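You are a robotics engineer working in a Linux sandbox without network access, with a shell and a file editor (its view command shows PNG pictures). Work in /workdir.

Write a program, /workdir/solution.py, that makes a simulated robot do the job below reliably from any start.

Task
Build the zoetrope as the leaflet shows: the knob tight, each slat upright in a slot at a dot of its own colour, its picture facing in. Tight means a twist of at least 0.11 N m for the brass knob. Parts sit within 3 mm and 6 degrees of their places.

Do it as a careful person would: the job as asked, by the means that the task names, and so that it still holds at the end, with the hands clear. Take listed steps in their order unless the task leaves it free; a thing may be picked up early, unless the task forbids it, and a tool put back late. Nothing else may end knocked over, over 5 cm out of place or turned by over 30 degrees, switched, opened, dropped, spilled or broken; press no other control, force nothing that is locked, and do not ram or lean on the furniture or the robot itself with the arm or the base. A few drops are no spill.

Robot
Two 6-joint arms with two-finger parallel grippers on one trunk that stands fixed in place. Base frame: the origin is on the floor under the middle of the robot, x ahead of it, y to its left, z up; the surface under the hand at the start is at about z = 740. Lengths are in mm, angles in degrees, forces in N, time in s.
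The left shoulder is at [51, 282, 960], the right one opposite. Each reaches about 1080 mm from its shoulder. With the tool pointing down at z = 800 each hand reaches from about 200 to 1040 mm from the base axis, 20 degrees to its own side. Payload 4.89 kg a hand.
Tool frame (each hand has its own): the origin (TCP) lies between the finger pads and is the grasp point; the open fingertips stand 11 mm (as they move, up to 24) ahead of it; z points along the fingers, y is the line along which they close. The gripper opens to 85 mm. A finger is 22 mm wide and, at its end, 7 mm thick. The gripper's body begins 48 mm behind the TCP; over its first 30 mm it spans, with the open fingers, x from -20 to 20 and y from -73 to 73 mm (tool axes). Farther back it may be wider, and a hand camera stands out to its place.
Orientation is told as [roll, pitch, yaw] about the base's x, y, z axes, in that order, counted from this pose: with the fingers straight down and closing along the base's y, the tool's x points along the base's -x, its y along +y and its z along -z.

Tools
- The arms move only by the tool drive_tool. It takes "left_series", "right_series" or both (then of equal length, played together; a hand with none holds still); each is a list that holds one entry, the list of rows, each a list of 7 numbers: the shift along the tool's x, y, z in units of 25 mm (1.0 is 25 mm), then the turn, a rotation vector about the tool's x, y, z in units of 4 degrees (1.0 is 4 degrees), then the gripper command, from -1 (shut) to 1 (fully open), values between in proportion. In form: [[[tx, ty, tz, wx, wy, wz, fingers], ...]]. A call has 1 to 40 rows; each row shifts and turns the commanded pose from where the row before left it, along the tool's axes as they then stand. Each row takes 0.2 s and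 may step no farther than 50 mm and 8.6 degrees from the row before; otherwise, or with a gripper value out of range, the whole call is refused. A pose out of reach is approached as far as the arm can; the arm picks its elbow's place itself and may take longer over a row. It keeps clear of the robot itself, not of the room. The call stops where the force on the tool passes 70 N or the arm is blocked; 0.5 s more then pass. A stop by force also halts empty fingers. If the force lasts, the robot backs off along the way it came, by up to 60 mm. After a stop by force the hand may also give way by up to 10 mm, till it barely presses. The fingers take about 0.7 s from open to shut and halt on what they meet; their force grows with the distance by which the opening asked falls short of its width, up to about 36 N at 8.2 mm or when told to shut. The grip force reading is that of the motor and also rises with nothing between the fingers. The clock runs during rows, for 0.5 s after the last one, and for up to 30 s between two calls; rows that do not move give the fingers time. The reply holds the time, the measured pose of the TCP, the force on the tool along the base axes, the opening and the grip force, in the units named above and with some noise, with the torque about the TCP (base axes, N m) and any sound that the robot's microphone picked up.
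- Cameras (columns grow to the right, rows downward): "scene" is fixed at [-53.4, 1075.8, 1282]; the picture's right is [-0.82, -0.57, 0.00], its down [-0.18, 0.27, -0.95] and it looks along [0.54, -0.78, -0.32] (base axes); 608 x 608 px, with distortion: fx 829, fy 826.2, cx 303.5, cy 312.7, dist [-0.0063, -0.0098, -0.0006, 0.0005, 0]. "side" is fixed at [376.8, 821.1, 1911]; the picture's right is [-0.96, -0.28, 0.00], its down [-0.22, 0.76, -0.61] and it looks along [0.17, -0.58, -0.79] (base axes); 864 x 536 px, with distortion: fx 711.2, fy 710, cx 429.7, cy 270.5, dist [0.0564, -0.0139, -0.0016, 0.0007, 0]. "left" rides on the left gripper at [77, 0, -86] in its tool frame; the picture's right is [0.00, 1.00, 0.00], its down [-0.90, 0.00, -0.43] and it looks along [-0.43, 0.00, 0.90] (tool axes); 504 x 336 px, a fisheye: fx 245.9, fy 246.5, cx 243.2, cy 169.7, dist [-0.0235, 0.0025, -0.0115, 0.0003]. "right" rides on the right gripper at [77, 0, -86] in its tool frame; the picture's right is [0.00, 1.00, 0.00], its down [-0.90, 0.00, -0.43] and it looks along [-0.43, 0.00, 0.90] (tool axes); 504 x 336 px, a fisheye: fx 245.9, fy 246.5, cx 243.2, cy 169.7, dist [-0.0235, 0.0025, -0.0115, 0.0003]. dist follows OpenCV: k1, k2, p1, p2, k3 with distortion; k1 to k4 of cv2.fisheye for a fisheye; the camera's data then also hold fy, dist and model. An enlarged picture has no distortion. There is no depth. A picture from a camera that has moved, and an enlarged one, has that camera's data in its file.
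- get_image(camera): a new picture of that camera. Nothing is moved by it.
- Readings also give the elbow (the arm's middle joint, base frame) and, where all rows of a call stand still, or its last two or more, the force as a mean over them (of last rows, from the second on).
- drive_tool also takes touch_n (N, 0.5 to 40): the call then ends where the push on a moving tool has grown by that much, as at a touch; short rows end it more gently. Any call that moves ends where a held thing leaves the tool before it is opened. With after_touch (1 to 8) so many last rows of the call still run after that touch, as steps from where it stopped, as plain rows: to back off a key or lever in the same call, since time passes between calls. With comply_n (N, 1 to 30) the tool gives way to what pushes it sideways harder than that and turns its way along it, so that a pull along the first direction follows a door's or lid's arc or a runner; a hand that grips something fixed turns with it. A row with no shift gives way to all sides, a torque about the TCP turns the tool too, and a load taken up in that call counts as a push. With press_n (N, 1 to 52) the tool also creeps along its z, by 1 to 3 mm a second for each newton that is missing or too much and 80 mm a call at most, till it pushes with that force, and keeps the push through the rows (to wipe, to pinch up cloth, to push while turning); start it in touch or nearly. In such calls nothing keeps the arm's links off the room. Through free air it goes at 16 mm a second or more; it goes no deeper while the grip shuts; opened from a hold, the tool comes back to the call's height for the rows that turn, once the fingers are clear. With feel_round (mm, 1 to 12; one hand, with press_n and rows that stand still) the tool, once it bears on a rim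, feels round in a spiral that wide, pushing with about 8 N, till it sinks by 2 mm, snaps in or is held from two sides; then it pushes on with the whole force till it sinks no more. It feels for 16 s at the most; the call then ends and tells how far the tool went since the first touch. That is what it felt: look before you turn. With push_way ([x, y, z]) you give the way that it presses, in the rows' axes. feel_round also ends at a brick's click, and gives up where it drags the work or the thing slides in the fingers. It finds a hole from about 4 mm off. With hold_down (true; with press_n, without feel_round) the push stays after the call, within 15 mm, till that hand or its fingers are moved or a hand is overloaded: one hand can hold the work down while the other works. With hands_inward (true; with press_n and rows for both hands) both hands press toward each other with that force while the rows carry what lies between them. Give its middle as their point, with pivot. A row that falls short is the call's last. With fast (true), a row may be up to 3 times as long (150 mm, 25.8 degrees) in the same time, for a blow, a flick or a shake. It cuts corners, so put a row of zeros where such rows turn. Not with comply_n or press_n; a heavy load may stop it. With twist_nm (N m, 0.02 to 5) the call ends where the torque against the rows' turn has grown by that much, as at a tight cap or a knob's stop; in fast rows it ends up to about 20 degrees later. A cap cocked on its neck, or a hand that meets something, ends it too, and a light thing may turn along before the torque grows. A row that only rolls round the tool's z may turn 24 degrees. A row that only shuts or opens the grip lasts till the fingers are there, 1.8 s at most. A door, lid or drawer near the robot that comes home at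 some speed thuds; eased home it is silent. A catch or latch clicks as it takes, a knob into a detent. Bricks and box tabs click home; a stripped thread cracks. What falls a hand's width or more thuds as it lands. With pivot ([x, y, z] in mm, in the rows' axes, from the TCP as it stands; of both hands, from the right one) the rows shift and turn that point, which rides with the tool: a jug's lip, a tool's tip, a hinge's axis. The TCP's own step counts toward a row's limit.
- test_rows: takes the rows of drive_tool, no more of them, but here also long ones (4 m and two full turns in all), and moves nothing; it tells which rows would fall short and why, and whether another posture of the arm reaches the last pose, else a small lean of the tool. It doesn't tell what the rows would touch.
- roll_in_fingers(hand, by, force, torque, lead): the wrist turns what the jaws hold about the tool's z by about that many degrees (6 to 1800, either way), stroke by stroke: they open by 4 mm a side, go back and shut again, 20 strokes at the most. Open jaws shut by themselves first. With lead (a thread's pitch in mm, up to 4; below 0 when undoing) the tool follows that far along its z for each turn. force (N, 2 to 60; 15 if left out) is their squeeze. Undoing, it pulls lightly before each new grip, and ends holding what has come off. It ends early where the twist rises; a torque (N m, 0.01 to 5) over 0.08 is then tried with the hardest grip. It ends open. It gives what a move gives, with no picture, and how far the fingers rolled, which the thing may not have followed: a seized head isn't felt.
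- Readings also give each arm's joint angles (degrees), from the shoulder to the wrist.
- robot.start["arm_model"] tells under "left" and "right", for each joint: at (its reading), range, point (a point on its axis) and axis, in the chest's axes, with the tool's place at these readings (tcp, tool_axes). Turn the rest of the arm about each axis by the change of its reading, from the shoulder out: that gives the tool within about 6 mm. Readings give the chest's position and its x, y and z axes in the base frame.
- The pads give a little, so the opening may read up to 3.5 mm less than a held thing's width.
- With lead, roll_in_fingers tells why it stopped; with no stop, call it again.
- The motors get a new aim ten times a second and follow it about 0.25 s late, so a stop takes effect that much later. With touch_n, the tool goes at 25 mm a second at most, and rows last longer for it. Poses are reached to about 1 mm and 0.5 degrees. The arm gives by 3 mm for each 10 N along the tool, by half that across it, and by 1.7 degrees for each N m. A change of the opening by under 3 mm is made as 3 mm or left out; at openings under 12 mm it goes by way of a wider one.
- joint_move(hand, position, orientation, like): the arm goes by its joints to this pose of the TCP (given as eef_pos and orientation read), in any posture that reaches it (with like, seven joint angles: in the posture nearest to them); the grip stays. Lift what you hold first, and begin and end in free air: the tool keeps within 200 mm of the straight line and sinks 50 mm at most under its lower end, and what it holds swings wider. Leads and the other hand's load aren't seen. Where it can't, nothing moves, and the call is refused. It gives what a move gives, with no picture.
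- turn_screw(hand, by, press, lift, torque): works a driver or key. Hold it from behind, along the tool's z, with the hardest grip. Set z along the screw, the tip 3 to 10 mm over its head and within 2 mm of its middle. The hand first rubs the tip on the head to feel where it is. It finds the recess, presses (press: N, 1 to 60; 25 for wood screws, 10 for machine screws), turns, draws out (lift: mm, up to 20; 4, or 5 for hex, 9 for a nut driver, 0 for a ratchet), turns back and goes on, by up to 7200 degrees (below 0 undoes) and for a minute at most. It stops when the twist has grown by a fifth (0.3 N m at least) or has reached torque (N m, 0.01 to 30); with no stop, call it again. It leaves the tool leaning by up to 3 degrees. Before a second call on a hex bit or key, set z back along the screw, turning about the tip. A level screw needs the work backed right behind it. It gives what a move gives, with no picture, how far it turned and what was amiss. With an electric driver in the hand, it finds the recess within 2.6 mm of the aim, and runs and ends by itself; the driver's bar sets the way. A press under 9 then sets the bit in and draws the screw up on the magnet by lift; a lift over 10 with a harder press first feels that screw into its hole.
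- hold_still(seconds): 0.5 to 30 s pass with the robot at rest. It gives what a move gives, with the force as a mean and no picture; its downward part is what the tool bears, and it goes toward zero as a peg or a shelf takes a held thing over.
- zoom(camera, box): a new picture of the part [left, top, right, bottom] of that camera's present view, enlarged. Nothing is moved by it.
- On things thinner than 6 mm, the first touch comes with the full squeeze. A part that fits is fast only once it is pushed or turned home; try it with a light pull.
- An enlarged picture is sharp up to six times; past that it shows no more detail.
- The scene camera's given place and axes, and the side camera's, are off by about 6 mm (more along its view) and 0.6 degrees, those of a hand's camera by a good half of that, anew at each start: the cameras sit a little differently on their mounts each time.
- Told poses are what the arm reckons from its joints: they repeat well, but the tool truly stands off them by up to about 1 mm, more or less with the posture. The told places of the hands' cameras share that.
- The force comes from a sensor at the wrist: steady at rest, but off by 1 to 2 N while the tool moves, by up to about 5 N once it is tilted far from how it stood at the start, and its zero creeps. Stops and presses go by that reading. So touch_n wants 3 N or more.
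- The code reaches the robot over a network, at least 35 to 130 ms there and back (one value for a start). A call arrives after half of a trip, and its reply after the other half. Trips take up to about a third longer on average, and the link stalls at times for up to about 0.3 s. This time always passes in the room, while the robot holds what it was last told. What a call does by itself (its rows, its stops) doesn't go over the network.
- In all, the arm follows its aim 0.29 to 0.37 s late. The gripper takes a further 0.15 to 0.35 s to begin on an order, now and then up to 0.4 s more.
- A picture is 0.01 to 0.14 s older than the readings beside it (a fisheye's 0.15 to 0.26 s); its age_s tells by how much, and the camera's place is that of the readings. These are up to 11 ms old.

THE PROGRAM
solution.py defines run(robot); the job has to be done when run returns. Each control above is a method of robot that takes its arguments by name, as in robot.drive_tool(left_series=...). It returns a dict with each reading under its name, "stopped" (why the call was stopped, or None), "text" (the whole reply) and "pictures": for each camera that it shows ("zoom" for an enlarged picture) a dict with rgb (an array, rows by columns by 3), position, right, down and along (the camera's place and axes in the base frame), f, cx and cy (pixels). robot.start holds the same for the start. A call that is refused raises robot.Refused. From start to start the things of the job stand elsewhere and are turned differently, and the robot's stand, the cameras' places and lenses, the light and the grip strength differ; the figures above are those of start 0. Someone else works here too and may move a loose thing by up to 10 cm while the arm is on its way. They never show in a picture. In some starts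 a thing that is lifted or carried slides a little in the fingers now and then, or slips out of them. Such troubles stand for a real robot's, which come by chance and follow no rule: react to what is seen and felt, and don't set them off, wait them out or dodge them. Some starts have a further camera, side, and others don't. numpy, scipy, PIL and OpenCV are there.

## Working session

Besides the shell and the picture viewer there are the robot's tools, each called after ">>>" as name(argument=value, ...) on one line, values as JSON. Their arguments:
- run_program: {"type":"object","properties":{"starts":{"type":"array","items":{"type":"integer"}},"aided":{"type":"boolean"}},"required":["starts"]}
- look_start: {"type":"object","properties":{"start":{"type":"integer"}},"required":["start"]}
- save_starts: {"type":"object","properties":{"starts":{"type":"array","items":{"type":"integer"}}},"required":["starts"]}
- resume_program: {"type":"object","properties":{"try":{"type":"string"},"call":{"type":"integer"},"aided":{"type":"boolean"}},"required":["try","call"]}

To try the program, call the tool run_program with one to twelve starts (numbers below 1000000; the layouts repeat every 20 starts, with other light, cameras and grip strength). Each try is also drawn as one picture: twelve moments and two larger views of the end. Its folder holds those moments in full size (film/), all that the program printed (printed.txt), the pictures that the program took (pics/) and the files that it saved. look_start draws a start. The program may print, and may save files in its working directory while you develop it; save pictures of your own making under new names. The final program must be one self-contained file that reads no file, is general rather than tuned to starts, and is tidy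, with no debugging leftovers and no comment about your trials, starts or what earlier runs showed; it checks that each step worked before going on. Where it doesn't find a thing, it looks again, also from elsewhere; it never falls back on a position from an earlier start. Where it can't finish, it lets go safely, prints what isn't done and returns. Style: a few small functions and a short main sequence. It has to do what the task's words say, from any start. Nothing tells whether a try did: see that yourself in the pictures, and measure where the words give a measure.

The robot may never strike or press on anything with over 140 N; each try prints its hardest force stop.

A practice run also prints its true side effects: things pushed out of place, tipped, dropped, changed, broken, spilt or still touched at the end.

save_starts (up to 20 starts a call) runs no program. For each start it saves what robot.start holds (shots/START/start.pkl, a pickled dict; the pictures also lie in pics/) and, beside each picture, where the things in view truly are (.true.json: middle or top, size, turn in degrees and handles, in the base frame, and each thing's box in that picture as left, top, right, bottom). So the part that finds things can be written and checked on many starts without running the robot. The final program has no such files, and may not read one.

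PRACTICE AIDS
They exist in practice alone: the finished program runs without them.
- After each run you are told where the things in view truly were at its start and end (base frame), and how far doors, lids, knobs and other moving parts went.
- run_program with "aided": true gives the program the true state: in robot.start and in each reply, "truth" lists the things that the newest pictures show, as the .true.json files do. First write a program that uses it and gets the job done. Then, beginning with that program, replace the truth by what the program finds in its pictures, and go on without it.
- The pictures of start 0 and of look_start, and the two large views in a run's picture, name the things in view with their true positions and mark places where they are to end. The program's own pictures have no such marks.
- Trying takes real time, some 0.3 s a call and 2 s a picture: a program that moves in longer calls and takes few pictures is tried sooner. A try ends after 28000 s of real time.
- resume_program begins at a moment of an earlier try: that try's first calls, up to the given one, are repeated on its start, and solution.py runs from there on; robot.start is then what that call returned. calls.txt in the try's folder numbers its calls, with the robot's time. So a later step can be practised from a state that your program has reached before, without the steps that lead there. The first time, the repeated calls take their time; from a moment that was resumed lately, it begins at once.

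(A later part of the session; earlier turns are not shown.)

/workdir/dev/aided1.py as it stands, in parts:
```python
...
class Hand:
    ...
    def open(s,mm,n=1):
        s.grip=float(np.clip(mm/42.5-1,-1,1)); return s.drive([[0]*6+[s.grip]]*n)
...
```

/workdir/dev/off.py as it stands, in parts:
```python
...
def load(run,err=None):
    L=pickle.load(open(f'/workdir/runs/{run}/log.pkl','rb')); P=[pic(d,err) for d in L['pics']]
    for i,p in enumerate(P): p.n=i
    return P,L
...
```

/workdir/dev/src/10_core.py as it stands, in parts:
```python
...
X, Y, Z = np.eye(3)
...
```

>>> run_program(starts=[124,125,126,127,128,129,130,131,132,133,134,135], aided=false)

```text
start 124: the program ran to its end; ended at 1621 s after 735 calls; force stops 0; side effects: none; picture: runs/027_start124/film.png
truly, at the start (base frame, mm): brass collar middle [381.0, -48.0, 758.0], turned 112.0 degrees; ball bearing middle [475.0, 100.0, 760.0], turned -90.0 degrees; ball bearing middle [475.0, 162.0, 760.0], turned -90.0 degrees; thick nylon washer middle [475.0, 222.0, 760.0], turned -90.0 degrees; black drum disc middle [665.0, -398.0, 772.0], turned 60.0 degrees; red slat middle [705.0, 111.0, 788.0], turned -90.0 degrees; orange slat middle [475.0, -262.0, 788.0], turned -90.0 degrees; yellow slat middle [615.0, 177.0, 788.0], turned -90.0 degrees; green slat middle [475.0, -460.0, 788.0], turned -90.0 degrees; blue slat middle [705.0, 243.0, 788.0], turned -90.0 degrees; purple slat middle [615.0, 45.0, 788.0], turned -90.0 degrees; red slat middle [475.0, -328.0, 788.0], turned -90.0 degrees; orange slat middle [615.0, 243.0, 788.0], turned -90.0 degrees; yellow slat middle [705.0, 177.0, 788.0], turned -90.0 degrees; green slat middle [615.0, 111.0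, 788.0], turned -90.0 degrees; blue slat middle [705.0, 45.0, 788.0], turned -90.0 degrees
truly, at the end (base frame, mm): brass collar middle [590.0, -110.0, 784.0], turned 73.0 degrees; ball bearing middle [591.0, -110.0, 828.0], turned -92.0 degrees; ball bearing middle [591.0, -110.0, 797.0], turned -105.0 degrees; thick nylon washer middle [591.0, -110.0, 837.0], turned -107.0 degrees; black drum disc middle [590.0, -110.0, 812.0], turned 89.0 degrees; red slat middle [667.0, -111.0, 841.0], turned -91.0 degrees; orange slat middle [524.0, -69.0, 841.0], turned 59.0 degrees; yellow slat middle [629.0, -178.0, 841.0], turned -151.0 degrees; green slat middle [589.0, -187.0, 841.0], turned 179.0 degrees; blue slat middle [550.0, -177.0, 841.0], turned 149.0 degrees; purple slat middle [523.0, -147.0, 841.0], turned 119.0 degrees; red slat middle [514.0, -108.0, 841.0], turned 89.0 degrees; orange slat middle [658.0, -150.0, 841.0], turned -121.0 degrees; yellow slat middle [553.0, -42.0, 841.0], turned 29.0 degrees; green slat middle [592.0, -32.0, 841.0], turned -1.0 degrees; blue slat middle [631.0, -43.0, 840.0], turned -31.0 degrees
The zoetrope is built.

start 125: the program ran to its end; ended at 2100 s after 944 calls; force stops 0; side effects: none; picture: runs/027_start125/film.png
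truly, at the start (base frame, mm): brass collar middle [656.0, 74.0, 758.0], turned 175.0 degrees; ball bearing middle [675.0, 200.0, 760.0], turned -90.0 degrees; ball bearing middle [675.0, 262.0, 760.0], turned -90.0 degrees; thick nylon washer middle [675.0, 322.0, 760.0], turned -90.0 degrees; black drum disc middle [792.0, -190.0, 771.0], turned 180.0 degrees; red slat middle [905.0, 211.0, 788.0], turned -90.0 degrees; orange slat middle [675.0, -162.0, 788.0], turned -90.0 degrees; yellow slat middle [815.0, 277.0, 788.0], turned -90.0 degrees; green slat middle [675.0, -360.0, 788.0], turned -90.0 degrees; blue slat middle [905.0, 343.0, 788.0], turned -90.0 degrees; purple slat middle [815.0, 145.0, 788.0], turned -90.0 degrees; red slat middle [675.0, -228.0, 788.0], turned -90.0 degrees; orange slat middle [815.0, 343.0, 788.0], turned -90.0 degrees; yellow slat middle [905.0, 277.0, 788.0], turned -90.0 degrees; green slat middle [815.0, 211.0, 788.0], turned -90.0 degrees; blue slat middle [905.0, 145.0, 788.0], turned -90.0 degrees
truly, at the end (base frame, mm): brass collar middle [791.0, -10.0, 784.0], turned 147.0 degrees; ball bearing middle [790.0, -10.0, 828.0], turned -88.0 degrees; ball bearing middle [791.0, -10.0, 797.0], turned -105.0 degrees; thick nylon washer middle [790.0, -10.0, 837.0], turned -106.0 degrees; black drum disc middle [791.0, -10.0, 812.0], turned -138.0 degrees; red slat middle [739.0, 47.0, 840.0], turned 42.0 degrees; orange slat middle [806.0, -88.0, 841.0], turned -168.0 degrees; yellow slat middle [814.0, 63.0, 841.0], turned -18.0 degrees; green slat middle [847.0, 41.0, 842.0], turned -48.0 degrees; blue slat middle [716.0, -26.0, 840.0], turned 102.0 degrees; purple slat middle [864.0, -33.0, 842.0], turned -108.0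 degrees; red slat middle [844.0, -69.0, 841.0], turned -138.0 degrees; orange slat middle [774.0, 65.0, 841.0], turned 12.0 degrees; yellow slat middle [765.0, -86.0, 840.0], turned 162.0 degrees; green slat middle [732.0, -62.0, 840.0], turned 132.0 degrees; blue slat middle [865.0, 6.0, 842.0], turned -78.0 degrees
Checking whether it fell on to the spindle: the knob slipped out of the fingers
The zoetrope is built.

start 126: the program ran to its end; ended at 2291 s after 1041 calls; force stops 0; side effects: none; picture: runs/027_start126/film.png
truly, at the start (base frame, mm): brass collar middle [828.0, 33.0, 758.0], turned 104.0 degrees; ball bearing middle [575.0, 200.0, 760.0], turned -90.0 degrees; ball bearing middle [575.0, 262.0, 760.0], turned -90.0 degrees; thick nylon washer middle [575.0, 322.0, 760.0], turned -90.0 degrees; black drum disc middle [721.0, -372.0, 768.0], turned 67.0 degrees; red slat middle [805.0, 211.0, 788.0], turned -90.0 degrees; orange slat middle [575.0, -162.0, 788.0], turned -90.0 degrees; yellow slat middle [715.0, 277.0, 788.0], turned -90.0 degrees; green slat middle [575.0, -360.0, 788.0], turned -90.0 degrees; blue slat middle [805.0, 343.0, 788.0], turned -90.0 degrees; purple slat middle [715.0, 145.0, 788.0], turned -90.0 degrees; red slat middle [575.0, -228.0, 788.0], turned -90.0 degrees; orange slat middle [715.0, 343.0, 788.0], turned -90.0 degrees; yellow slat middle [805.0, 277.0, 788.0], turned -90.0 degrees; green slat middle [715.0, 211.0, 788.0], turned -90.0 degrees; blue slat middle [805.0, 145.0, 788.0], turned -90.0 degrees
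truly, at the end (base frame, mm): brass collar middle [690.0, -9.0, 784.0], turned 82.0 degrees; ball bearing middle [690.0, -9.0, 828.0], turned -106.0 degrees; ball bearing middle [691.0, -10.0, 797.0], turned -119.0 degrees; thick nylon washer middle [690.0, -9.0, 837.0], turned -124.0 degrees; black drum disc middle [691.0, -10.0, 812.0], turned 104.0 degrees; red slat middle [614.0, -29.0, 841.0], turned 104.0 degrees; orange slat middle [615.0, 12.0, 841.0], turned 74.0 degrees; yellow slat middle [746.0, -67.0, 841.0], turned -136.0 degrees; green slat middle [710.0, -85.0, 841.0], turned -166.0 degrees; blue slat middle [712.0, 66.0, 841.0], turned -16.0 degrees; purple slat middle [748.0, 46.0, 841.0], turned -46.0 degrees; red slat middle [766.0, 10.0, 841.0], turned -76.0 degrees; orange slat middle [766.0, -31.0, 841.0], turned -106.0 degrees; yellow slat middle [636.0, 46.0, 841.0], turned 44.0 degrees; green slat middle [672.0, 64.0, 841.0], turned 14.0 degrees; blue slat middle [670.0, -85.0, 841.0], turned 164.0 degrees
The zoetrope is built.

start 127: the program ran to its end; ended at 1500 s after 679 calls; force stops 0; side effects: none; picture: runs/027_start127/film.png
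truly, at the start (base frame, mm): brass collar middle [575.0, -170.0, 758.0], turned -149.0 degrees; ball bearing middle [625.0, 200.0, 760.0], turned -90.0 degrees; ball bearing middle [625.0, 262.0, 760.0], turned -90.0 degrees; thick nylon washer middle [625.0, 322.0, 760.0], turned -90.0 degrees; black drum disc middle [848.0, -310.0, 771.0], turned 102.0 degrees; red slat middle [855.0, 211.0, 788.0], turned -90.0 degrees; orange slat middle [625.0, -162.0, 788.0], turned -90.0 degrees; yellow slat middle [765.0, 277.0, 788.0], turned -90.0 degrees; green slat middle [625.0, -360.0, 788.0], turned -90.0 degrees; blue slat middle [855.0, 343.0, 788.0], turned -90.0 degrees; purple slat middle [765.0, 145.0, 788.0], turned -90.0 degrees; red slat middle [625.0, -228.0, 788.0], turned -90.0 degrees; orange slat middle [765.0, 343.0, 788.0], turned -90.0 degrees; yellow slat middle [855.0, 277.0, 788.0], turned -90.0 degrees; green slat middle [765.0, 211.0, 788.0], turned -90.0 degrees; blue slat middle [855.0, 145.0, 788.0], turned -90.0 degrees
truly, at the end (base frame, mm): brass collar middle [741.0, -10.0, 784.0], turned -134.0 degrees; ball bearing middle [740.0, -10.0, 828.0], turned -109.0 degrees; ball bearing middle [741.0, -10.0, 797.0], turned -121.0 degrees; thick nylon washer middle [740.0, -10.0, 837.0], turned -125.0 degrees; black drum disc middle [740.0, -10.0, 812.0], turned 132.0 degrees; red slat middle [800.0, 44.0, 841.0], turned -48.0 degrees; orange slat middle [816.0, 7.0, 841.0], turned -78.0 degrees; yellow slat middle [666.0, 13.0, 841.0], turned 73.0 degrees; green slat middle [689.0, 46.0, 841.0], turned 42.0 degrees; blue slat middle [757.0, -86.0, 841.0], turned -168.0 degrees; purple slat middle [717.0, -85.0, 841.0], turned 162.0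 degrees; red slat middle [682.0, -63.0, 841.0], turned 132.0 degrees; orange slat middle [664.0, -27.0, 841.0], turned 102.0 degrees; yellow slat middle [815.0, -34.0, 841.0], turned -107.0 degrees; green slat middle [793.0, -67.0, 841.0], turned -138.0 degrees; blue slat middle [724.0, 66.0, 841.0], turned 12.0 degrees
The zoetrope is built.

start 128: the program ran to its end; ended at 2026 s after 927 calls; force stops 0; side effects: none; picture: runs/027_start128/film.png
truly, at the start (base frame, mm): brass collar middle [791.0, 184.0, 758.0], turned 151.0 degrees; ball bearing middle [525.0, 200.0, 760.0], turned -90.0 degrees; ball bearing middle [525.0, 262.0, 760.0], turned -90.0 degrees; thick nylon washer middle [525.0, 322.0, 760.0], turned -90.0 degrees; black drum disc middle [648.0, -229.0, 772.0], turned -103.0 degrees; red slat middle [755.0, 211.0, 788.0], turned -90.0 degrees; orange slat middle [525.0, -162.0, 788.0], turned -90.0 degrees; yellow slat middle [665.0, 277.0, 788.0], turned -90.0 degrees; green slat middle [525.0, -360.0, 788.0], turned -90.0 degrees; blue slat middle [755.0, 343.0, 788.0], turned -90.0 degrees; purple slat middle [665.0, 145.0, 788.0], turned -90.0 degrees; red slat middle [525.0, -228.0, 788.0], turned -90.0 degrees; orange slat middle [665.0, 343.0, 788.0], turned -90.0 degrees; yellow slat middle [755.0, 277.0, 788.0], turned -90.0 degrees; green slat middle [665.0, 211.0, 788.0], turned -90.0 degrees; blue slat middle [755.0, 145.0, 788.0], turned -90.0 degrees
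truly, at the end (base frame, mm): brass collar middle [640.0, -10.0, 784.0], turned 116.0 degrees; ball bearing middle [640.0, -10.0, 828.0], turned -107.0 degrees; ball bearing middle [640.0, -10.0, 797.0], turned -122.0 degrees; thick nylon washer middle [640.0, -10.0, 837.0], turned -140.0 degrees; black drum disc middle [640.0, -10.0, 812.0], turned -78.0 degrees; red slat middle [562.0, -27.0, 841.0], turned 102.0 degrees; orange slat middle [566.0, 13.0, 841.0], turned 72.0 degrees; yellow slat middle [694.0, -69.0, 841.0], turned -138.0 degrees; green slat middle [657.0, -86.0, 841.0], turned -168.0 degrees; blue slat middle [664.0, 65.0, 840.0], turned -18.0 degrees; purple slat middle [583.0, -63.0, 841.0], turned 132.0 degrees; red slat middle [715.0, 6.0, 841.0], turned -78.0 degrees; orange slat middle [715.0, -34.0, 841.0], turned -108.0 degrees; yellow slat middle [588.0, 48.0, 841.0], turned 42.0 degrees; green slat middle [623.0, 67.0, 841.0], turned 12.0 degrees; blue slat middle [617.0, -84.0, 841.0], turned 162.0 degrees
The zoetrope is built.

start 129: the program ran to its end; ended at 1632 s after 751 calls; force stops 0; side effects: none; picture: runs/027_start129/film.png
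truly, at the start (base frame, mm): brass collar middle [664.0, 279.0, 758.0], turned -115.0 degrees; ball bearing middle [475.0, 150.0, 760.0], turned -90.0 degrees; ball bearing middle [475.0, 212.0, 760.0], turned -90.0 degrees; thick nylon washer middle [475.0, 272.0, 760.0], turned -90.0 degrees; black drum disc middle [664.0, -277.0, 772.0], turned 96.0 degrees; red slat middle [705.0, 161.0, 788.0], turned -90.0 degrees; orange slat middle [475.0, -212.0, 788.0], turned -90.0 degrees; yellow slat middle [615.0, 227.0, 788.0], turned -90.0 degrees; green slat middle [475.0, -410.0, 788.0], turned -90.0 degrees; blue slat middle [705.0, 293.0, 788.0], turned -90.0 degrees; purple slat middle [615.0, 95.0, 788.0], turned -90.0 degrees; red slat middle [475.0, -278.0, 788.0], turned -90.0 degrees; orange slat middle [615.0, 293.0, 788.0], turned -90.0 degrees; yellow slat middle [705.0, 227.0, 788.0], turned -90.0 degrees; green slat middle [615.0, 161.0, 788.0], turned -90.0 degrees; blue slat middle [705.0, 95.0, 788.0], turned -90.0 degrees
truly, at the end (base frame, mm): brass collar middle [590.0, -59.0, 784.0], turned -137.0 degrees; ball bearing middle [590.0, -59.0, 797.0], turned -105.0 degrees; ball bearing middle [590.0, -59.0, 828.0], turned -107.0 degrees; thick nylon washer middle [591.0, -59.0, 837.0], turned -126.0 degrees; black drum disc middle [590.0, -59.0, 812.0], turned 103.0 degrees; red slat middle [667.0, -43.0, 841.0], turned -77.0 degrees; orange slat middle [516.0, -36.0, 841.0], turned 73.0 degrees; yellow slat middle [643.0, -117.0, 841.0], turned -137.0 degrees; green slat middle [574.0, 15.0, 841.0], turned 13.0 degrees; blue slat middle [567.0, -134.0, 841.0], turned 163.0 degrees; purple slat middle [533.0, -112.0, 841.0], turned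 133.0 degrees; red slat middle [514.0, -77.0, 841.0], turned 103.0 degrees; orange slat middle [664.0, -83.0, 841.0], turned -107.0 degrees; yellow slat middle [537.0, -2.0, 841.0], turned 43.0 degrees; green slat middle [607.0, -135.0, 841.0], turned -167.0 degrees; blue slat middle [614.0, 15.0, 841.0], turned -17.0 degrees
Checking whether it fell on to the spindle: the knob slipped out of the fingers
The zoetrope is built.

start 130: the program ran to its end; ended at 1716 s after 779 calls; force stops 0; side effects: none; picture: runs/027_start130/film.png
truly, at the start (base frame, mm): brass collar middle [823.0, 68.0, 758.0], turned -124.0 degrees; ball bearing middle [625.0, 150.0, 760.0], turned -90.0 degrees; ball bearing middle [625.0, 212.0, 760.0], turned -90.0 degrees; thick nylon washer middle [625.0, 272.0, 760.0], turned -90.0 degrees; black drum disc middle [830.0, -232.0, 770.0], turned -88.0 degrees; red slat middle [855.0, 161.0, 788.0], turned -90.0 degrees; orange slat middle [625.0, -212.0, 788.0], turned -90.0 degrees; yellow slat middle [765.0, 227.0, 788.0], turned -90.0 degrees; green slat middle [625.0, -410.0, 788.0], turned -90.0 degrees; blue slat middle [855.0, 293.0, 788.0], turned -90.0 degrees; purple slat middle [765.0, 95.0, 788.0], turned -90.0 degrees; red slat middle [625.0, -278.0, 788.0], turned -90.0 degrees; orange slat middle [765.0, 293.0, 788.0], turned -90.0 degrees; yellow slat middle [855.0, 227.0, 788.0], turned -90.0 degrees; green slat middle [765.0, 161.0, 788.0], turned -90.0 degrees; blue slat middle [855.0, 95.0, 788.0], turned -90.0 degrees
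truly, at the end (base frame, mm): brass collar middle [740.0, -61.0, 784.0], turned -157.0 degrees; ball bearing middle [740.0, -61.0, 797.0], turned -105.0 degrees; ball bearing middle [740.0, -60.0, 828.0], turned -106.0 degrees; thick nylon washer middle [740.0, -60.0, 837.0], turned -123.0 degrees; black drum disc middle [740.0, -60.0, 812.0], turned 41.0 degrees; red slat middle [689.0, -2.0, 841.0], turned 41.0 degrees; orange slat middle [755.0, -139.0, 841.0], turned -169.0 degrees; yellow slat middle [714.0, -134.0, 840.0], turned 161.0 degrees; green slat middle [680.0, -113.0, 840.0], turned 131.0 degrees; blue slat middle [662.0, -76.0, 840.0], turned 101.0 degrees; purple slat middle [812.0, -86.0, 842.0], turned -109.0 degrees; red slat middle [791.0, -120.0, 841.0], turned -139.0 degrees; orange slat middle [725.0, 14.0, 841.0], turned 11.0 degrees; yellow slat middle [765.0, 11.0, 841.0], turned -19.0 degrees; green slat middle [799.0, -9.0, 842.0], turned -49.0 degrees; blue slat middle [819.0, -46.0, 842.0], turned -79.0 degrees
The zoetrope is built.

start 131: the program ran to its end; ended at 2406 s after 1085 calls; force stops 0; side effects: none; picture: runs/027_start131/film.png
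truly, at the start (base frame, mm): brass collar middle [764.0, 275.0, 758.0], turned 172.0 degrees; ball bearing middle [575.0, 200.0, 760.0], turned -90.0 degrees; ball bearing middle [575.0, 262.0, 760.0], turned -90.0 degrees; thick nylon washer middle [575.0, 322.0, 760.0], turned -90.0 degrees; black drum disc middle [780.0, -289.0, 772.0], turned -22.0 degrees; red slat middle [805.0, 211.0, 788.0], turned -90.0 degrees; orange slat middle [575.0, -162.0, 788.0], turned -90.0 degrees; yellow slat middle [715.0, 277.0, 788.0], turned -90.0 degrees; green slat middle [575.0, -360.0, 788.0], turned -90.0 degrees; blue slat middle [805.0, 343.0, 788.0], turned -90.0 degrees; purple slat middle [715.0, 145.0, 788.0], turned -90.0 degrees; red slat middle [575.0, -228.0, 788.0], turned -90.0 degrees; orange slat middle [715.0, 343.0, 788.0], turned -90.0 degrees; yellow slat middle [805.0, 277.0, 788.0], turned -90.0 degrees; green slat middle [715.0, 211.0, 788.0], turned -90.0 degrees; blue slat middle [805.0, 145.0, 788.0], turned -90.0 degrees
truly, at the end (base frame, mm): brass collar middle [690.0, -9.0, 784.0], turned 150.0 degrees; ball bearing middle [690.0, -9.0, 828.0], turned -107.0 degrees; ball bearing middle [691.0, -9.0, 797.0], turned -120.0 degrees; thick nylon washer middle [690.0, -9.0, 837.0], turned -125.0 degrees; black drum disc middle [691.0, -9.0, 812.0], turned 13.0 degrees; red slat middle [709.0, -87.0, 841.0], turned -167.0 degrees; orange slat middle [713.0, 65.0, 841.0], turned -17.0 degrees; yellow slat middle [747.0, 44.0, 841.0], turned -47.0 degrees; green slat middle [617.0, -27.0, 841.0], turned 103.0 degrees; blue slat middle [618.0, 12.0, 841.0], turned 73.0 degrees; purple slat middle [637.0, 47.0, 841.0], turned 43.0 degrees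; red slat middle [672.0, 67.0, 841.0], turned 13.0 degrees; orange slat middle [668.0, -84.0, 841.0], turned 163.0 degrees; yellow slat middle [635.0, -62.0, 841.0], turned 133.0 degrees; green slat middle [766.0, 9.0, 841.0], turned -77.0 degrees; blue slat middle [767.0, -32.0, 841.0], turned -107.0 degrees
Checking whether it fell on to the spindle: the collar slipped out of the fingers
The zoetrope is built.

start 132: the program ran to its end; ended at 1640 s after 708 calls; force stops 0; side effects: none; picture: runs/027_start132/film.png
truly, at the start (base frame, mm): brass collar middle [837.0, 138.0, 758.0], turned 166.0 degrees; ball bearing middle [675.0, 250.0, 760.0], turned -90.0 degrees; ball bearing middle [675.0, 312.0, 760.0], turned -90.0 degrees; thick nylon washer middle [675.0, 372.0, 760.0], turned -90.0 degrees; black drum disc middle [912.0, -248.0, 771.0], turned -1.0 degrees; red slat middle [905.0, 261.0, 788.0], turned -90.0 degrees; orange slat middle [675.0, -112.0, 788.0], turned -90.0 degrees; yellow slat middle [815.0, 327.0, 788.0], turned -90.0 degrees; green slat middle [675.0, -310.0, 788.0], turned -90.0 degrees; blue slat middle [905.0, 393.0, 788.0], turned -90.0 degrees; purple slat middle [815.0, 195.0, 788.0], turned -90.0 degrees; red slat middle [675.0, -178.0, 788.0], turned -90.0 degrees; orange slat middle [815.0, 393.0, 788.0], turned -90.0 degrees; yellow slat middle [905.0, 327.0, 788.0], turned -90.0 degrees; green slat middle [815.0, 261.0, 788.0], turned -90.0 degrees; blue slat middle [905.0, 195.0, 788.0], turned -90.0 degrees
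truly, at the end (base frame, mm): brass collar middle [790.0, 39.0, 784.0], turned -125.0 degrees; ball bearing middle [790.0, 40.0, 828.0], turned -106.0 degrees; ball bearing middle [790.0, 40.0, 797.0], turned -111.0 degrees; thick nylon washer middle [790.0, 40.0, 837.0], turned -112.0 degrees; black drum disc middle [790.0, 40.0, 812.0], turned 16.0 degrees; red slat middle [811.0, -37.0, 842.0], turned -164.0 degrees; orange slat middle [771.0, -36.0, 841.0], turned 165.0 degrees; yellow slat middle [735.0, -16.0, 841.0], turned 135.0 degrees; green slat middle [863.0, 60.0, 842.0], turned -74.0 degrees; blue slat middle [716.0, 59.0, 840.0], turned 76.0 degrees; purple slat middle [846.0, -15.0, 842.0], turned -134.0 degrees; red slat middle [768.0, 116.0, 840.0], turned 16.0 degrees; orange slat middle [809.0, 115.0, 840.0], turned -14.0 degrees; yellow slat middle [844.0, 96.0, 841.0], turned -44.0 degrees; green slat middle [714.0, 18.0, 840.0], turned 106.0 degrees; blue slat middle [864.0, 21.0, 842.0], turned -104.0 degrees
The zoetrope is built.

start 133: the program ran to its end; ended at 1496 s after 684 calls; force stops 0; side effects: none; picture: runs/027_start133/film.png
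truly, at the start (base frame, mm): brass collar middle [734.0, 115.0, 758.0], turned 82.0 degrees; ball bearing middle [475.0, 150.0, 760.0], turned -90.0 degrees; ball bearing middle [475.0, 212.0, 760.0], turned -90.0 degrees; thick nylon washer middle [475.0, 272.0, 760.0], turned -90.0 degrees; black drum disc middle [673.0, -298.0, 772.0], turned -12.0 degrees; red slat middle [705.0, 161.0, 788.0], turned -90.0 degrees; orange slat middle [475.0, -212.0, 788.0], turned -90.0 degrees; yellow slat middle [615.0, 227.0, 788.0], turned -90.0 degrees; green slat middle [475.0, -410.0, 788.0], turned -90.0 degrees; blue slat middle [705.0, 293.0, 788.0], turned -90.0 degrees; purple slat middle [615.0, 95.0, 788.0], turned -90.0 degrees; red slat middle [475.0, -278.0, 788.0], turned -90.0 degrees; orange slat middle [615.0, 293.0, 788.0], turned -90.0 degrees; yellow slat middle [705.0, 227.0, 788.0], turned -90.0 degrees; green slat middle [615.0, 161.0, 788.0], turned -90.0 degrees; blue slat middle [705.0, 95.0, 788.0], turned -90.0 degrees
truly, at the end (base frame, mm): brass collar middle [591.0, -60.0, 784.0], turned 46.0 degrees; ball bearing middle [590.0, -60.0, 797.0], turned -106.0 degrees; ball bearing middle [590.0, -60.0, 828.0], turned -108.0 degrees; thick nylon washer middle [590.0, -60.0, 837.0], turned -125.0 degrees; black drum disc middle [590.0, -60.0, 812.0], turned 1.0 degrees; red slat middle [589.0, 16.0, 841.0], turned 1.0 degrees; orange slat middle [553.0, -129.0, 841.0], turned 151.0 degrees; yellow slat middle [525.0, -99.0, 841.0], turned 121.0 degrees; green slat middle [513.0, -62.0, 841.0], turned 91.0 degrees; blue slat middle [524.0, -23.0, 841.0], turned 61.0 degrees; purple slat middle [631.0, -129.0, 841.0], turned -149.0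 degrees; red slat middle [592.0, -140.0, 841.0], turned -179.0 degrees; orange slat middle [629.0, 8.0, 841.0], turned -29.0 degrees; yellow slat middle [657.0, -21.0, 841.0], turned -59.0 degrees; green slat middle [669.0, -60.0, 841.0], turned -89.0 degrees; blue slat middle [660.0, -99.0, 841.0], turned -119.0 degrees
The zoetrope is built.

start 134: the program ran to its end; ended at 1666 s after 750 calls; force stops 0; side effects: none; picture: runs/027_start134/film.png
truly, at the start (base frame, mm): brass collar middle [554.0, 343.0, 758.0], turned -178.0 degrees; ball bearing middle [525.0, 150.0, 760.0], turned -90.0 degrees; ball bearing middle [525.0, 212.0, 760.0], turned -90.0 degrees; thick nylon washer middle [525.0, 272.0, 760.0], turned -90.0 degrees; black drum disc middle [690.0, -340.0, 772.0], turned 165.0 degrees; red slat middle [755.0, 161.0, 788.0], turned -90.0 degrees; orange slat middle [525.0, -212.0, 788.0], turned -90.0 degrees; yellow slat middle [665.0, 227.0, 788.0], turned -90.0 degrees; green slat middle [525.0, -410.0, 788.0], turned -90.0 degrees; blue slat middle [755.0, 293.0, 788.0], turned -90.0 degrees; purple slat middle [665.0, 95.0, 788.0], turned -90.0 degrees; red slat middle [525.0, -278.0, 788.0], turned -90.0 degrees; orange slat middle [665.0, 293.0, 788.0], turned -90.0 degrees; yellow slat middle [755.0, 227.0, 788.0], turned -90.0 degrees; green slat middle [665.0, 161.0, 788.0], turned -90.0 degrees; blue slat middle [755.0, 95.0, 788.0], turned -90.0 degrees
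truly, at the end (base frame, mm): brass collar middle [640.0, -60.0, 784.0], turned 151.0 degrees; ball bearing middle [640.0, -60.0, 828.0], turned -108.0 degrees; ball bearing middle [641.0, -60.0, 797.0], turned -106.0 degrees; thick nylon washer middle [640.0, -59.0, 837.0], turned -126.0 degrees; black drum disc middle [641.0, -60.0, 812.0], turned 178.0 degrees; red slat middle [643.0, 18.0, 841.0], turned -2.0 degrees; orange slat middle [682.0, 6.0, 841.0], turned -32.0 degrees; yellow slat middle [572.0, -97.0, 841.0], turned 118.0 degrees; green slat middle [717.0, -62.0, 841.0], turned -92.0 degrees; blue slat middle [707.0, -101.0, 841.0], turned -122.0 degrees; purple slat middle [678.0, -128.0, 841.0], turned -152.0 degrees; red slat middle [638.0, -138.0, 841.0], turned 178.0 degrees; orange slat middle [600.0, -126.0, 841.0], turned 148.0 degrees; yellow slat middle [710.0, -23.0, 841.0], turned -62.0 degrees; green slat middle [563.0, -57.0, 841.0], turned 88.0 degrees; blue slat middle [575.0, -18.0, 841.0], turned 58.0 degrees
The zoetrope is built.

start 135: the program ran to its end; ended at 1593 s after 690 calls; force stops 0; side effects: none; picture: runs/027_start135/film.png
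truly, at the start (base frame, mm): brass collar middle [791.0, 330.0, 758.0], turned -91.0 degrees; ball bearing middle [525.0, 250.0, 760.0], turned -90.0 degrees; ball bearing middle [525.0, 312.0, 760.0], turned -90.0 degrees; thick nylon washer middle [525.0, 372.0, 760.0], turned -90.0 degrees; black drum disc middle [684.0, -304.0, 769.0], turned -117.0 degrees; red slat middle [755.0, 261.0, 788.0], turned -90.0 degrees; orange slat middle [525.0, -112.0, 788.0], turned -90.0 degrees; yellow slat middle [665.0, 327.0, 788.0], turned -90.0 degrees; green slat middle [525.0, -310.0, 788.0], turned -90.0 degrees; blue slat middle [755.0, 393.0, 788.0], turned -90.0 degrees; purple slat middle [665.0, 195.0, 788.0], turned -90.0 degrees; red slat middle [525.0, -178.0, 788.0], turned -90.0 degrees; orange slat middle [665.0, 393.0, 788.0], turned -90.0 degrees; yellow slat middle [755.0, 327.0, 788.0], turned -90.0 degrees; green slat middle [665.0, 261.0, 788.0], turned -90.0 degrees; blue slat middle [755.0, 195.0, 788.0], turned -90.0 degrees
truly, at the end (base frame, mm): brass collar middle [640.0, 40.0, 784.0], turned -108.0 degrees; ball bearing middle [640.0, 40.0, 828.0], turned -107.0 degrees; ball bearing middle [640.0, 40.0, 797.0], turned -105.0 degrees; thick nylon washer middle [640.0, 40.0, 837.0], turned -129.0 degrees; black drum disc middle [640.0, 40.0, 812.0], turned -94.0 degrees; red slat middle [716.0, 34.0, 841.0], turned -94.0 degrees; orange slat middle [575.0, 83.0, 841.0], turned 56.0 degrees; yellow slat middle [674.0, -30.0, 841.0], turned -154.0 degrees; green slat middle [645.0, 118.0, 841.0], turned -4.0 degrees; blue slat middle [595.0, -26.0, 841.0], turned 146.0 degrees; purple slat middle [568.0, 4.0, 841.0], turned 116.0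 degrees; red slat middle [560.0, 45.0, 841.0], turned 86.0 degrees; orange slat middle [704.0, -4.0, 841.0], turned -124.0 degrees; yellow slat middle [606.0, 110.0, 841.0], turned 26.0 degrees; green slat middle [635.0, -39.0, 841.0], turned 176.0 degrees; blue slat middle [682.0, 103.0, 841.0], turned -34.0 degrees
The zoetrope is built.
```

```bash
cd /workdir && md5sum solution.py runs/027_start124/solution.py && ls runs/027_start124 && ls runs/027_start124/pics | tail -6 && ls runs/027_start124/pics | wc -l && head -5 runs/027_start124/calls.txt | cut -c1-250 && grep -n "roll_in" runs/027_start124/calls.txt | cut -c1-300
```

```text
8772a603f2f253d81eec1956bd65bf63  solution.py
8772a603f2f253d81eec1956bd65bf63  runs/027_start124/solution.py
calls.txt
film
film.png
pics
printed.txt
solution.py
766_zoom.json
766_zoom.png
769_zoom.json
769_zoom.png
792_zoom.json
792_zoom.png
274
1 3.7 s drive_tool
2 6.1 s drive_tool
3 7.0 s drive_tool
4 7.9 s drive_tool
5 10.5 s drive_tool
333:333 713.2 s roll_in_fingers
335:335 759.5 s roll_in_fingers
337:337 805.7 s roll_in_fingers
339:339 846.8 s roll_in_fingers
```

```bash
cd /workdir && sed -n 336,362p runs/027_start124/calls.txt | cut -c1-200; ls runs/027_start124/pics | sed 's/^[0-9]*_//' | sort | uniq -c; cat runs/027_start124/pics/792_zoom.json | head -c 700; echo; grep -hv "drive_tool$\|zoom$\|roll_in_fingers$" runs/027_start12[4-6]/calls.txt | head; python - <<'E'
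import cv2,glob,numpy as np
ims=[]
for r in sorted(glob.glob('/workdir/runs/027_*')):
    f=max(glob.glob(r+'/pics/*_zoom.png'),key=lambda s:int(s.split('/')[-1].split('_')[0]))
    a=cv2.resize(cv2.imread(f),(400,400),interpolation=cv2.INTER_AREA); cv2.putText(a,r[-3:],(4,20),0,0.7,(0,255,255),2); ims.append(a)
cv2.imwrite('/tmp/m.png',np.vstack([np.hstack(ims[i:i+4]) for i in range(0,12,4)]))
E
```

```text
336 762.2 s drive_tool
337 805.7 s roll_in_fingers
338 808.4 s drive_tool
339 846.8 s roll_in_fingers
340 848.1 s drive_tool
341 850.1 s drive_tool
342 851.0 s drive_tool
343 852.4 s drive_tool
344 853.7 s drive_tool
345 854.6 s drive_tool
346 856.5 s drive_tool
347 858.7 s drive_tool
348 860.2 s drive_tool
349 861.1 s drive_tool
350 863.6 s drive_tool
351 865.4 s drive_tool
352 868.1 s drive_tool
353 869.0 s drive_tool
354 869.1 s zoom
355 871.9 s drive_tool
356 872.8 s drive_tool
357 872.9 s zoom
358 875.6 s drive_tool
359 876.5 s drive_tool
360 876.6 s zoom
361 879.7 s drive_tool
362 880.6 s drive_tool
      1 left.json
      1 left.png
      1 right.json
      1 right.png
      1 scene.json
      1 scene.png
      1 side.json
      1 side.png
    133 zoom.json
    133 zoom.png
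{"position": [568.2, -110.6, 1113.5], "right": [-0.0014, 1.0, -0.0007], "down": [0.9008, 0.0016, 0.4343], "along": [0.4343, -0.0, -0.9008], "f": 470.6, "cx": 247.9, "cy": 461.3, "age_s": 0.174}
```

View /tmp/m.png

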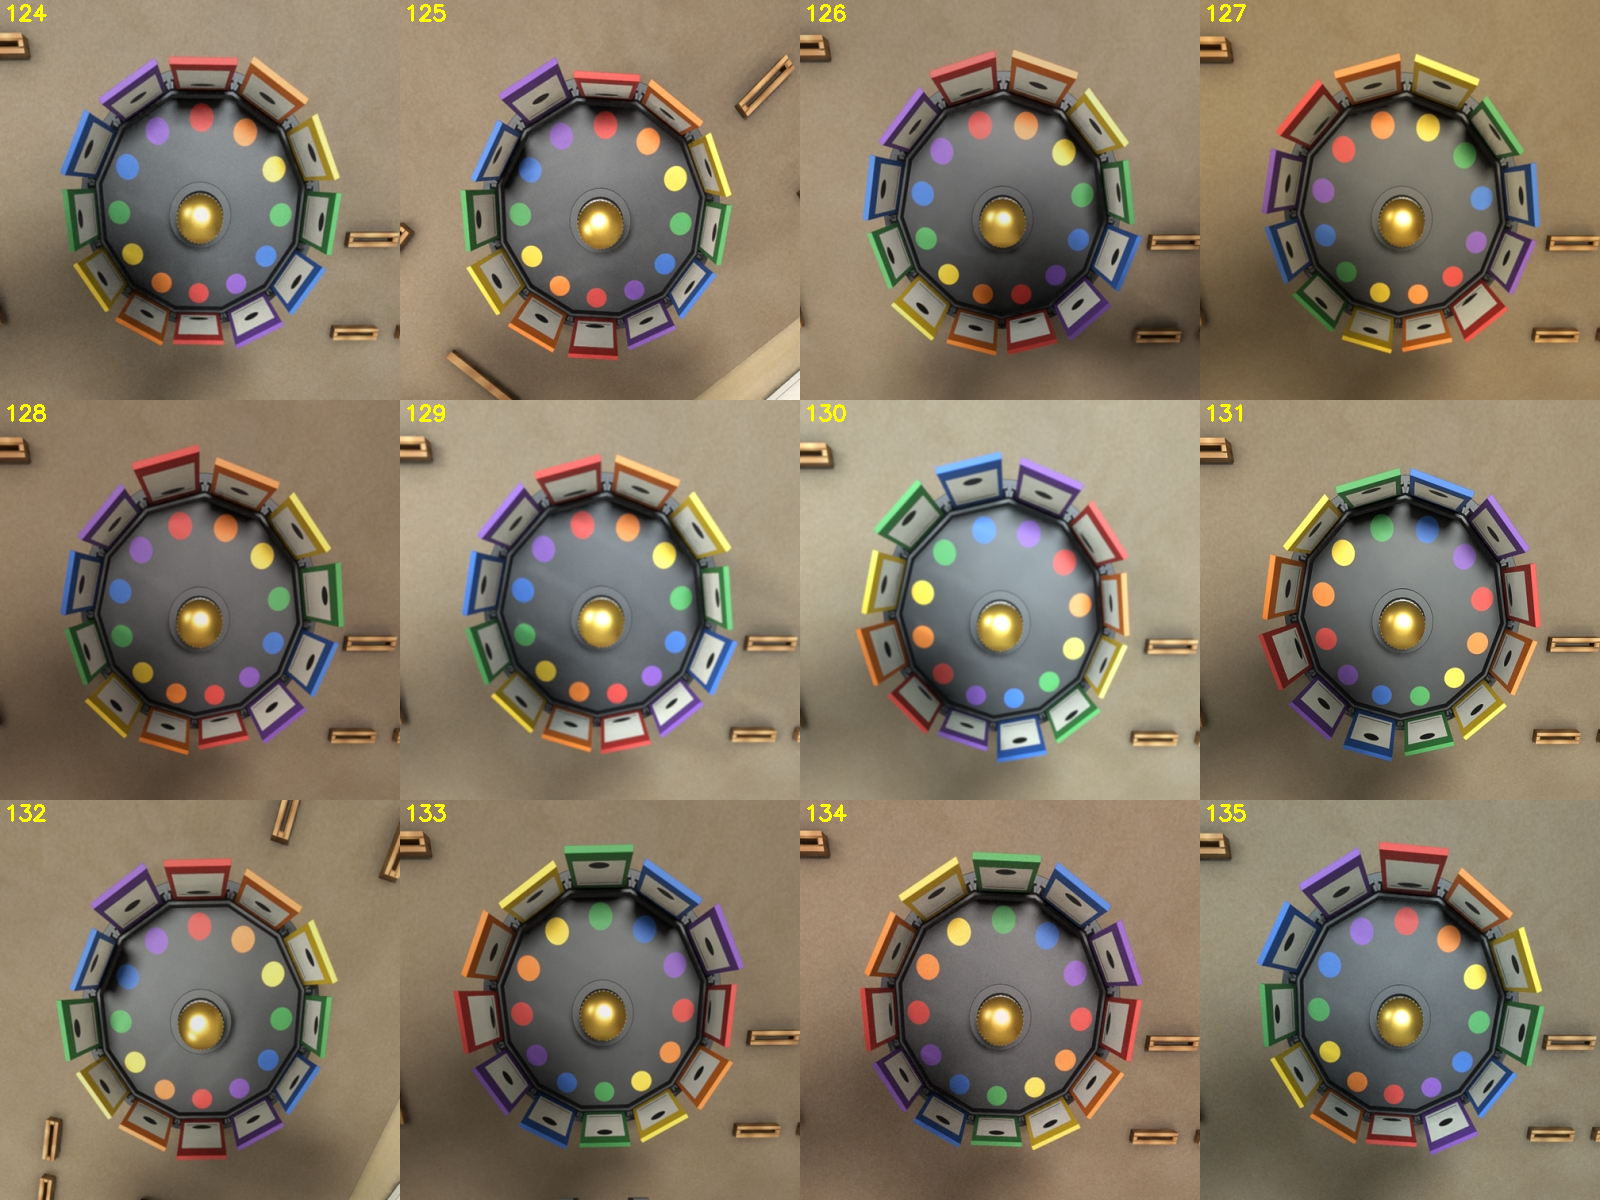

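```bash
cd /workdir && cat > dev/surveys.py <<'E'
# lists the table surveys of final-build runs (pictures taken from z=1080 with the survey box)
import glob,json,sys,numpy as np
for r in sorted(glob.glob('/workdir/runs/%s*'%sys.argv[1])):
    C=[l.split() for l in open(r+'/calls.txt')]; Z=[c for c in C if c[3]=='zoom']
    F=sorted(glob.glob(r+'/pics/*_zoom.json'),key=lambda s:int(s.split('/')[-1].split('_')[0])); J=[json.load(open(f)) for f in F]
    key=(J[0]['f'],J[0]['cx']); keyr=(J[6]['f'],J[6]['cx'])
    idx=[i for i,j in enumerate(J) if (j['f'],j['cx']) in (key,keyr) and j['position'][2]>1160]
    roll=[float(c[1]) for c in C if c[3]=='roll_in_fingers']
    print(r[-3:],'pics',len(J),len(Z),'end',C[-1][1],'rolls',len(roll),int(roll[-1]),'surveys at',[(i,int(float(Z[i][1]))) for i in idx[::12]][1:])
E
python dev/surveys.py 027
```

```text
124 pics 133 133 end 1620.5 rolls 4 846 surveys at [(36, 213)]
125 pics 169 169 end 2099.9 rolls 4 1050 surveys at [(57, 620), (105, 1402)]
126 pics 212 212 end 2291.2 rolls 4 776 surveys at [(61, 843), (100, 1224), (131, 1441), (182, 1983)]
127 pics 117 117 end 1500.3 rolls 4 759 surveys at []
128 pics 175 175 end 2026.5 rolls 4 777 surveys at [(76, 1035), (100, 1219), (145, 1723)]
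129 pics 134 134 end 1632.4 rolls 4 885 surveys at [(57, 597)]
130 pics 124 124 end 1716.2 rolls 4 774 surveys at []
131 pics 207 207 end 2406.1 rolls 4 1096 surveys at [(36, 262), (102, 1303), (147, 1759), (183, 2162)]
132 pics 120 120 end 1639.6 rolls 4 787 surveys at []
133 pics 119 119 end 1496.2 rolls 4 765 surveys at []
134 pics 137 137 end 1665.8 rolls 4 904 surveys at [(40, 262)]
135 pics 119 119 end 1593.2 rolls 4 799 surveys at []
```

```bash
cd /workdir && python - <<'E'
import glob,cv2,numpy as np
ev=[(124,36),(134,40),(131,36),(125,57),(129,57),(125,105),(126,61),(126,100),(126,131),(126,182),(128,76),(128,100),(128,145),(131,102),(131,147),(131,183)]
rows=[]
for s,i in ev:
    F=sorted(glob.glob(f'runs/027_start{s}/pics/*_zoom.png'),key=lambda s:int(s.split('/')[-1].split('_')[0]))
    row=[]
    for k in (-1,4,10,12,13,15,16,17,19):
        a=cv2.resize(cv2.imread(F[min(i+k,len(F)-1)]),(180,180),interpolation=cv2.INTER_AREA); cv2.putText(a,f'{s}/{i+k}',(2,12),0,0.42,(0,255,255),1); row.append(a)
    rows.append(np.hstack(row))
cv2.imwrite('/tmp/m.png',np.vstack(rows[:8])); cv2.imwrite('/tmp/m2.png',np.vstack(rows[8:]))
E
```

```text
(no output)
```

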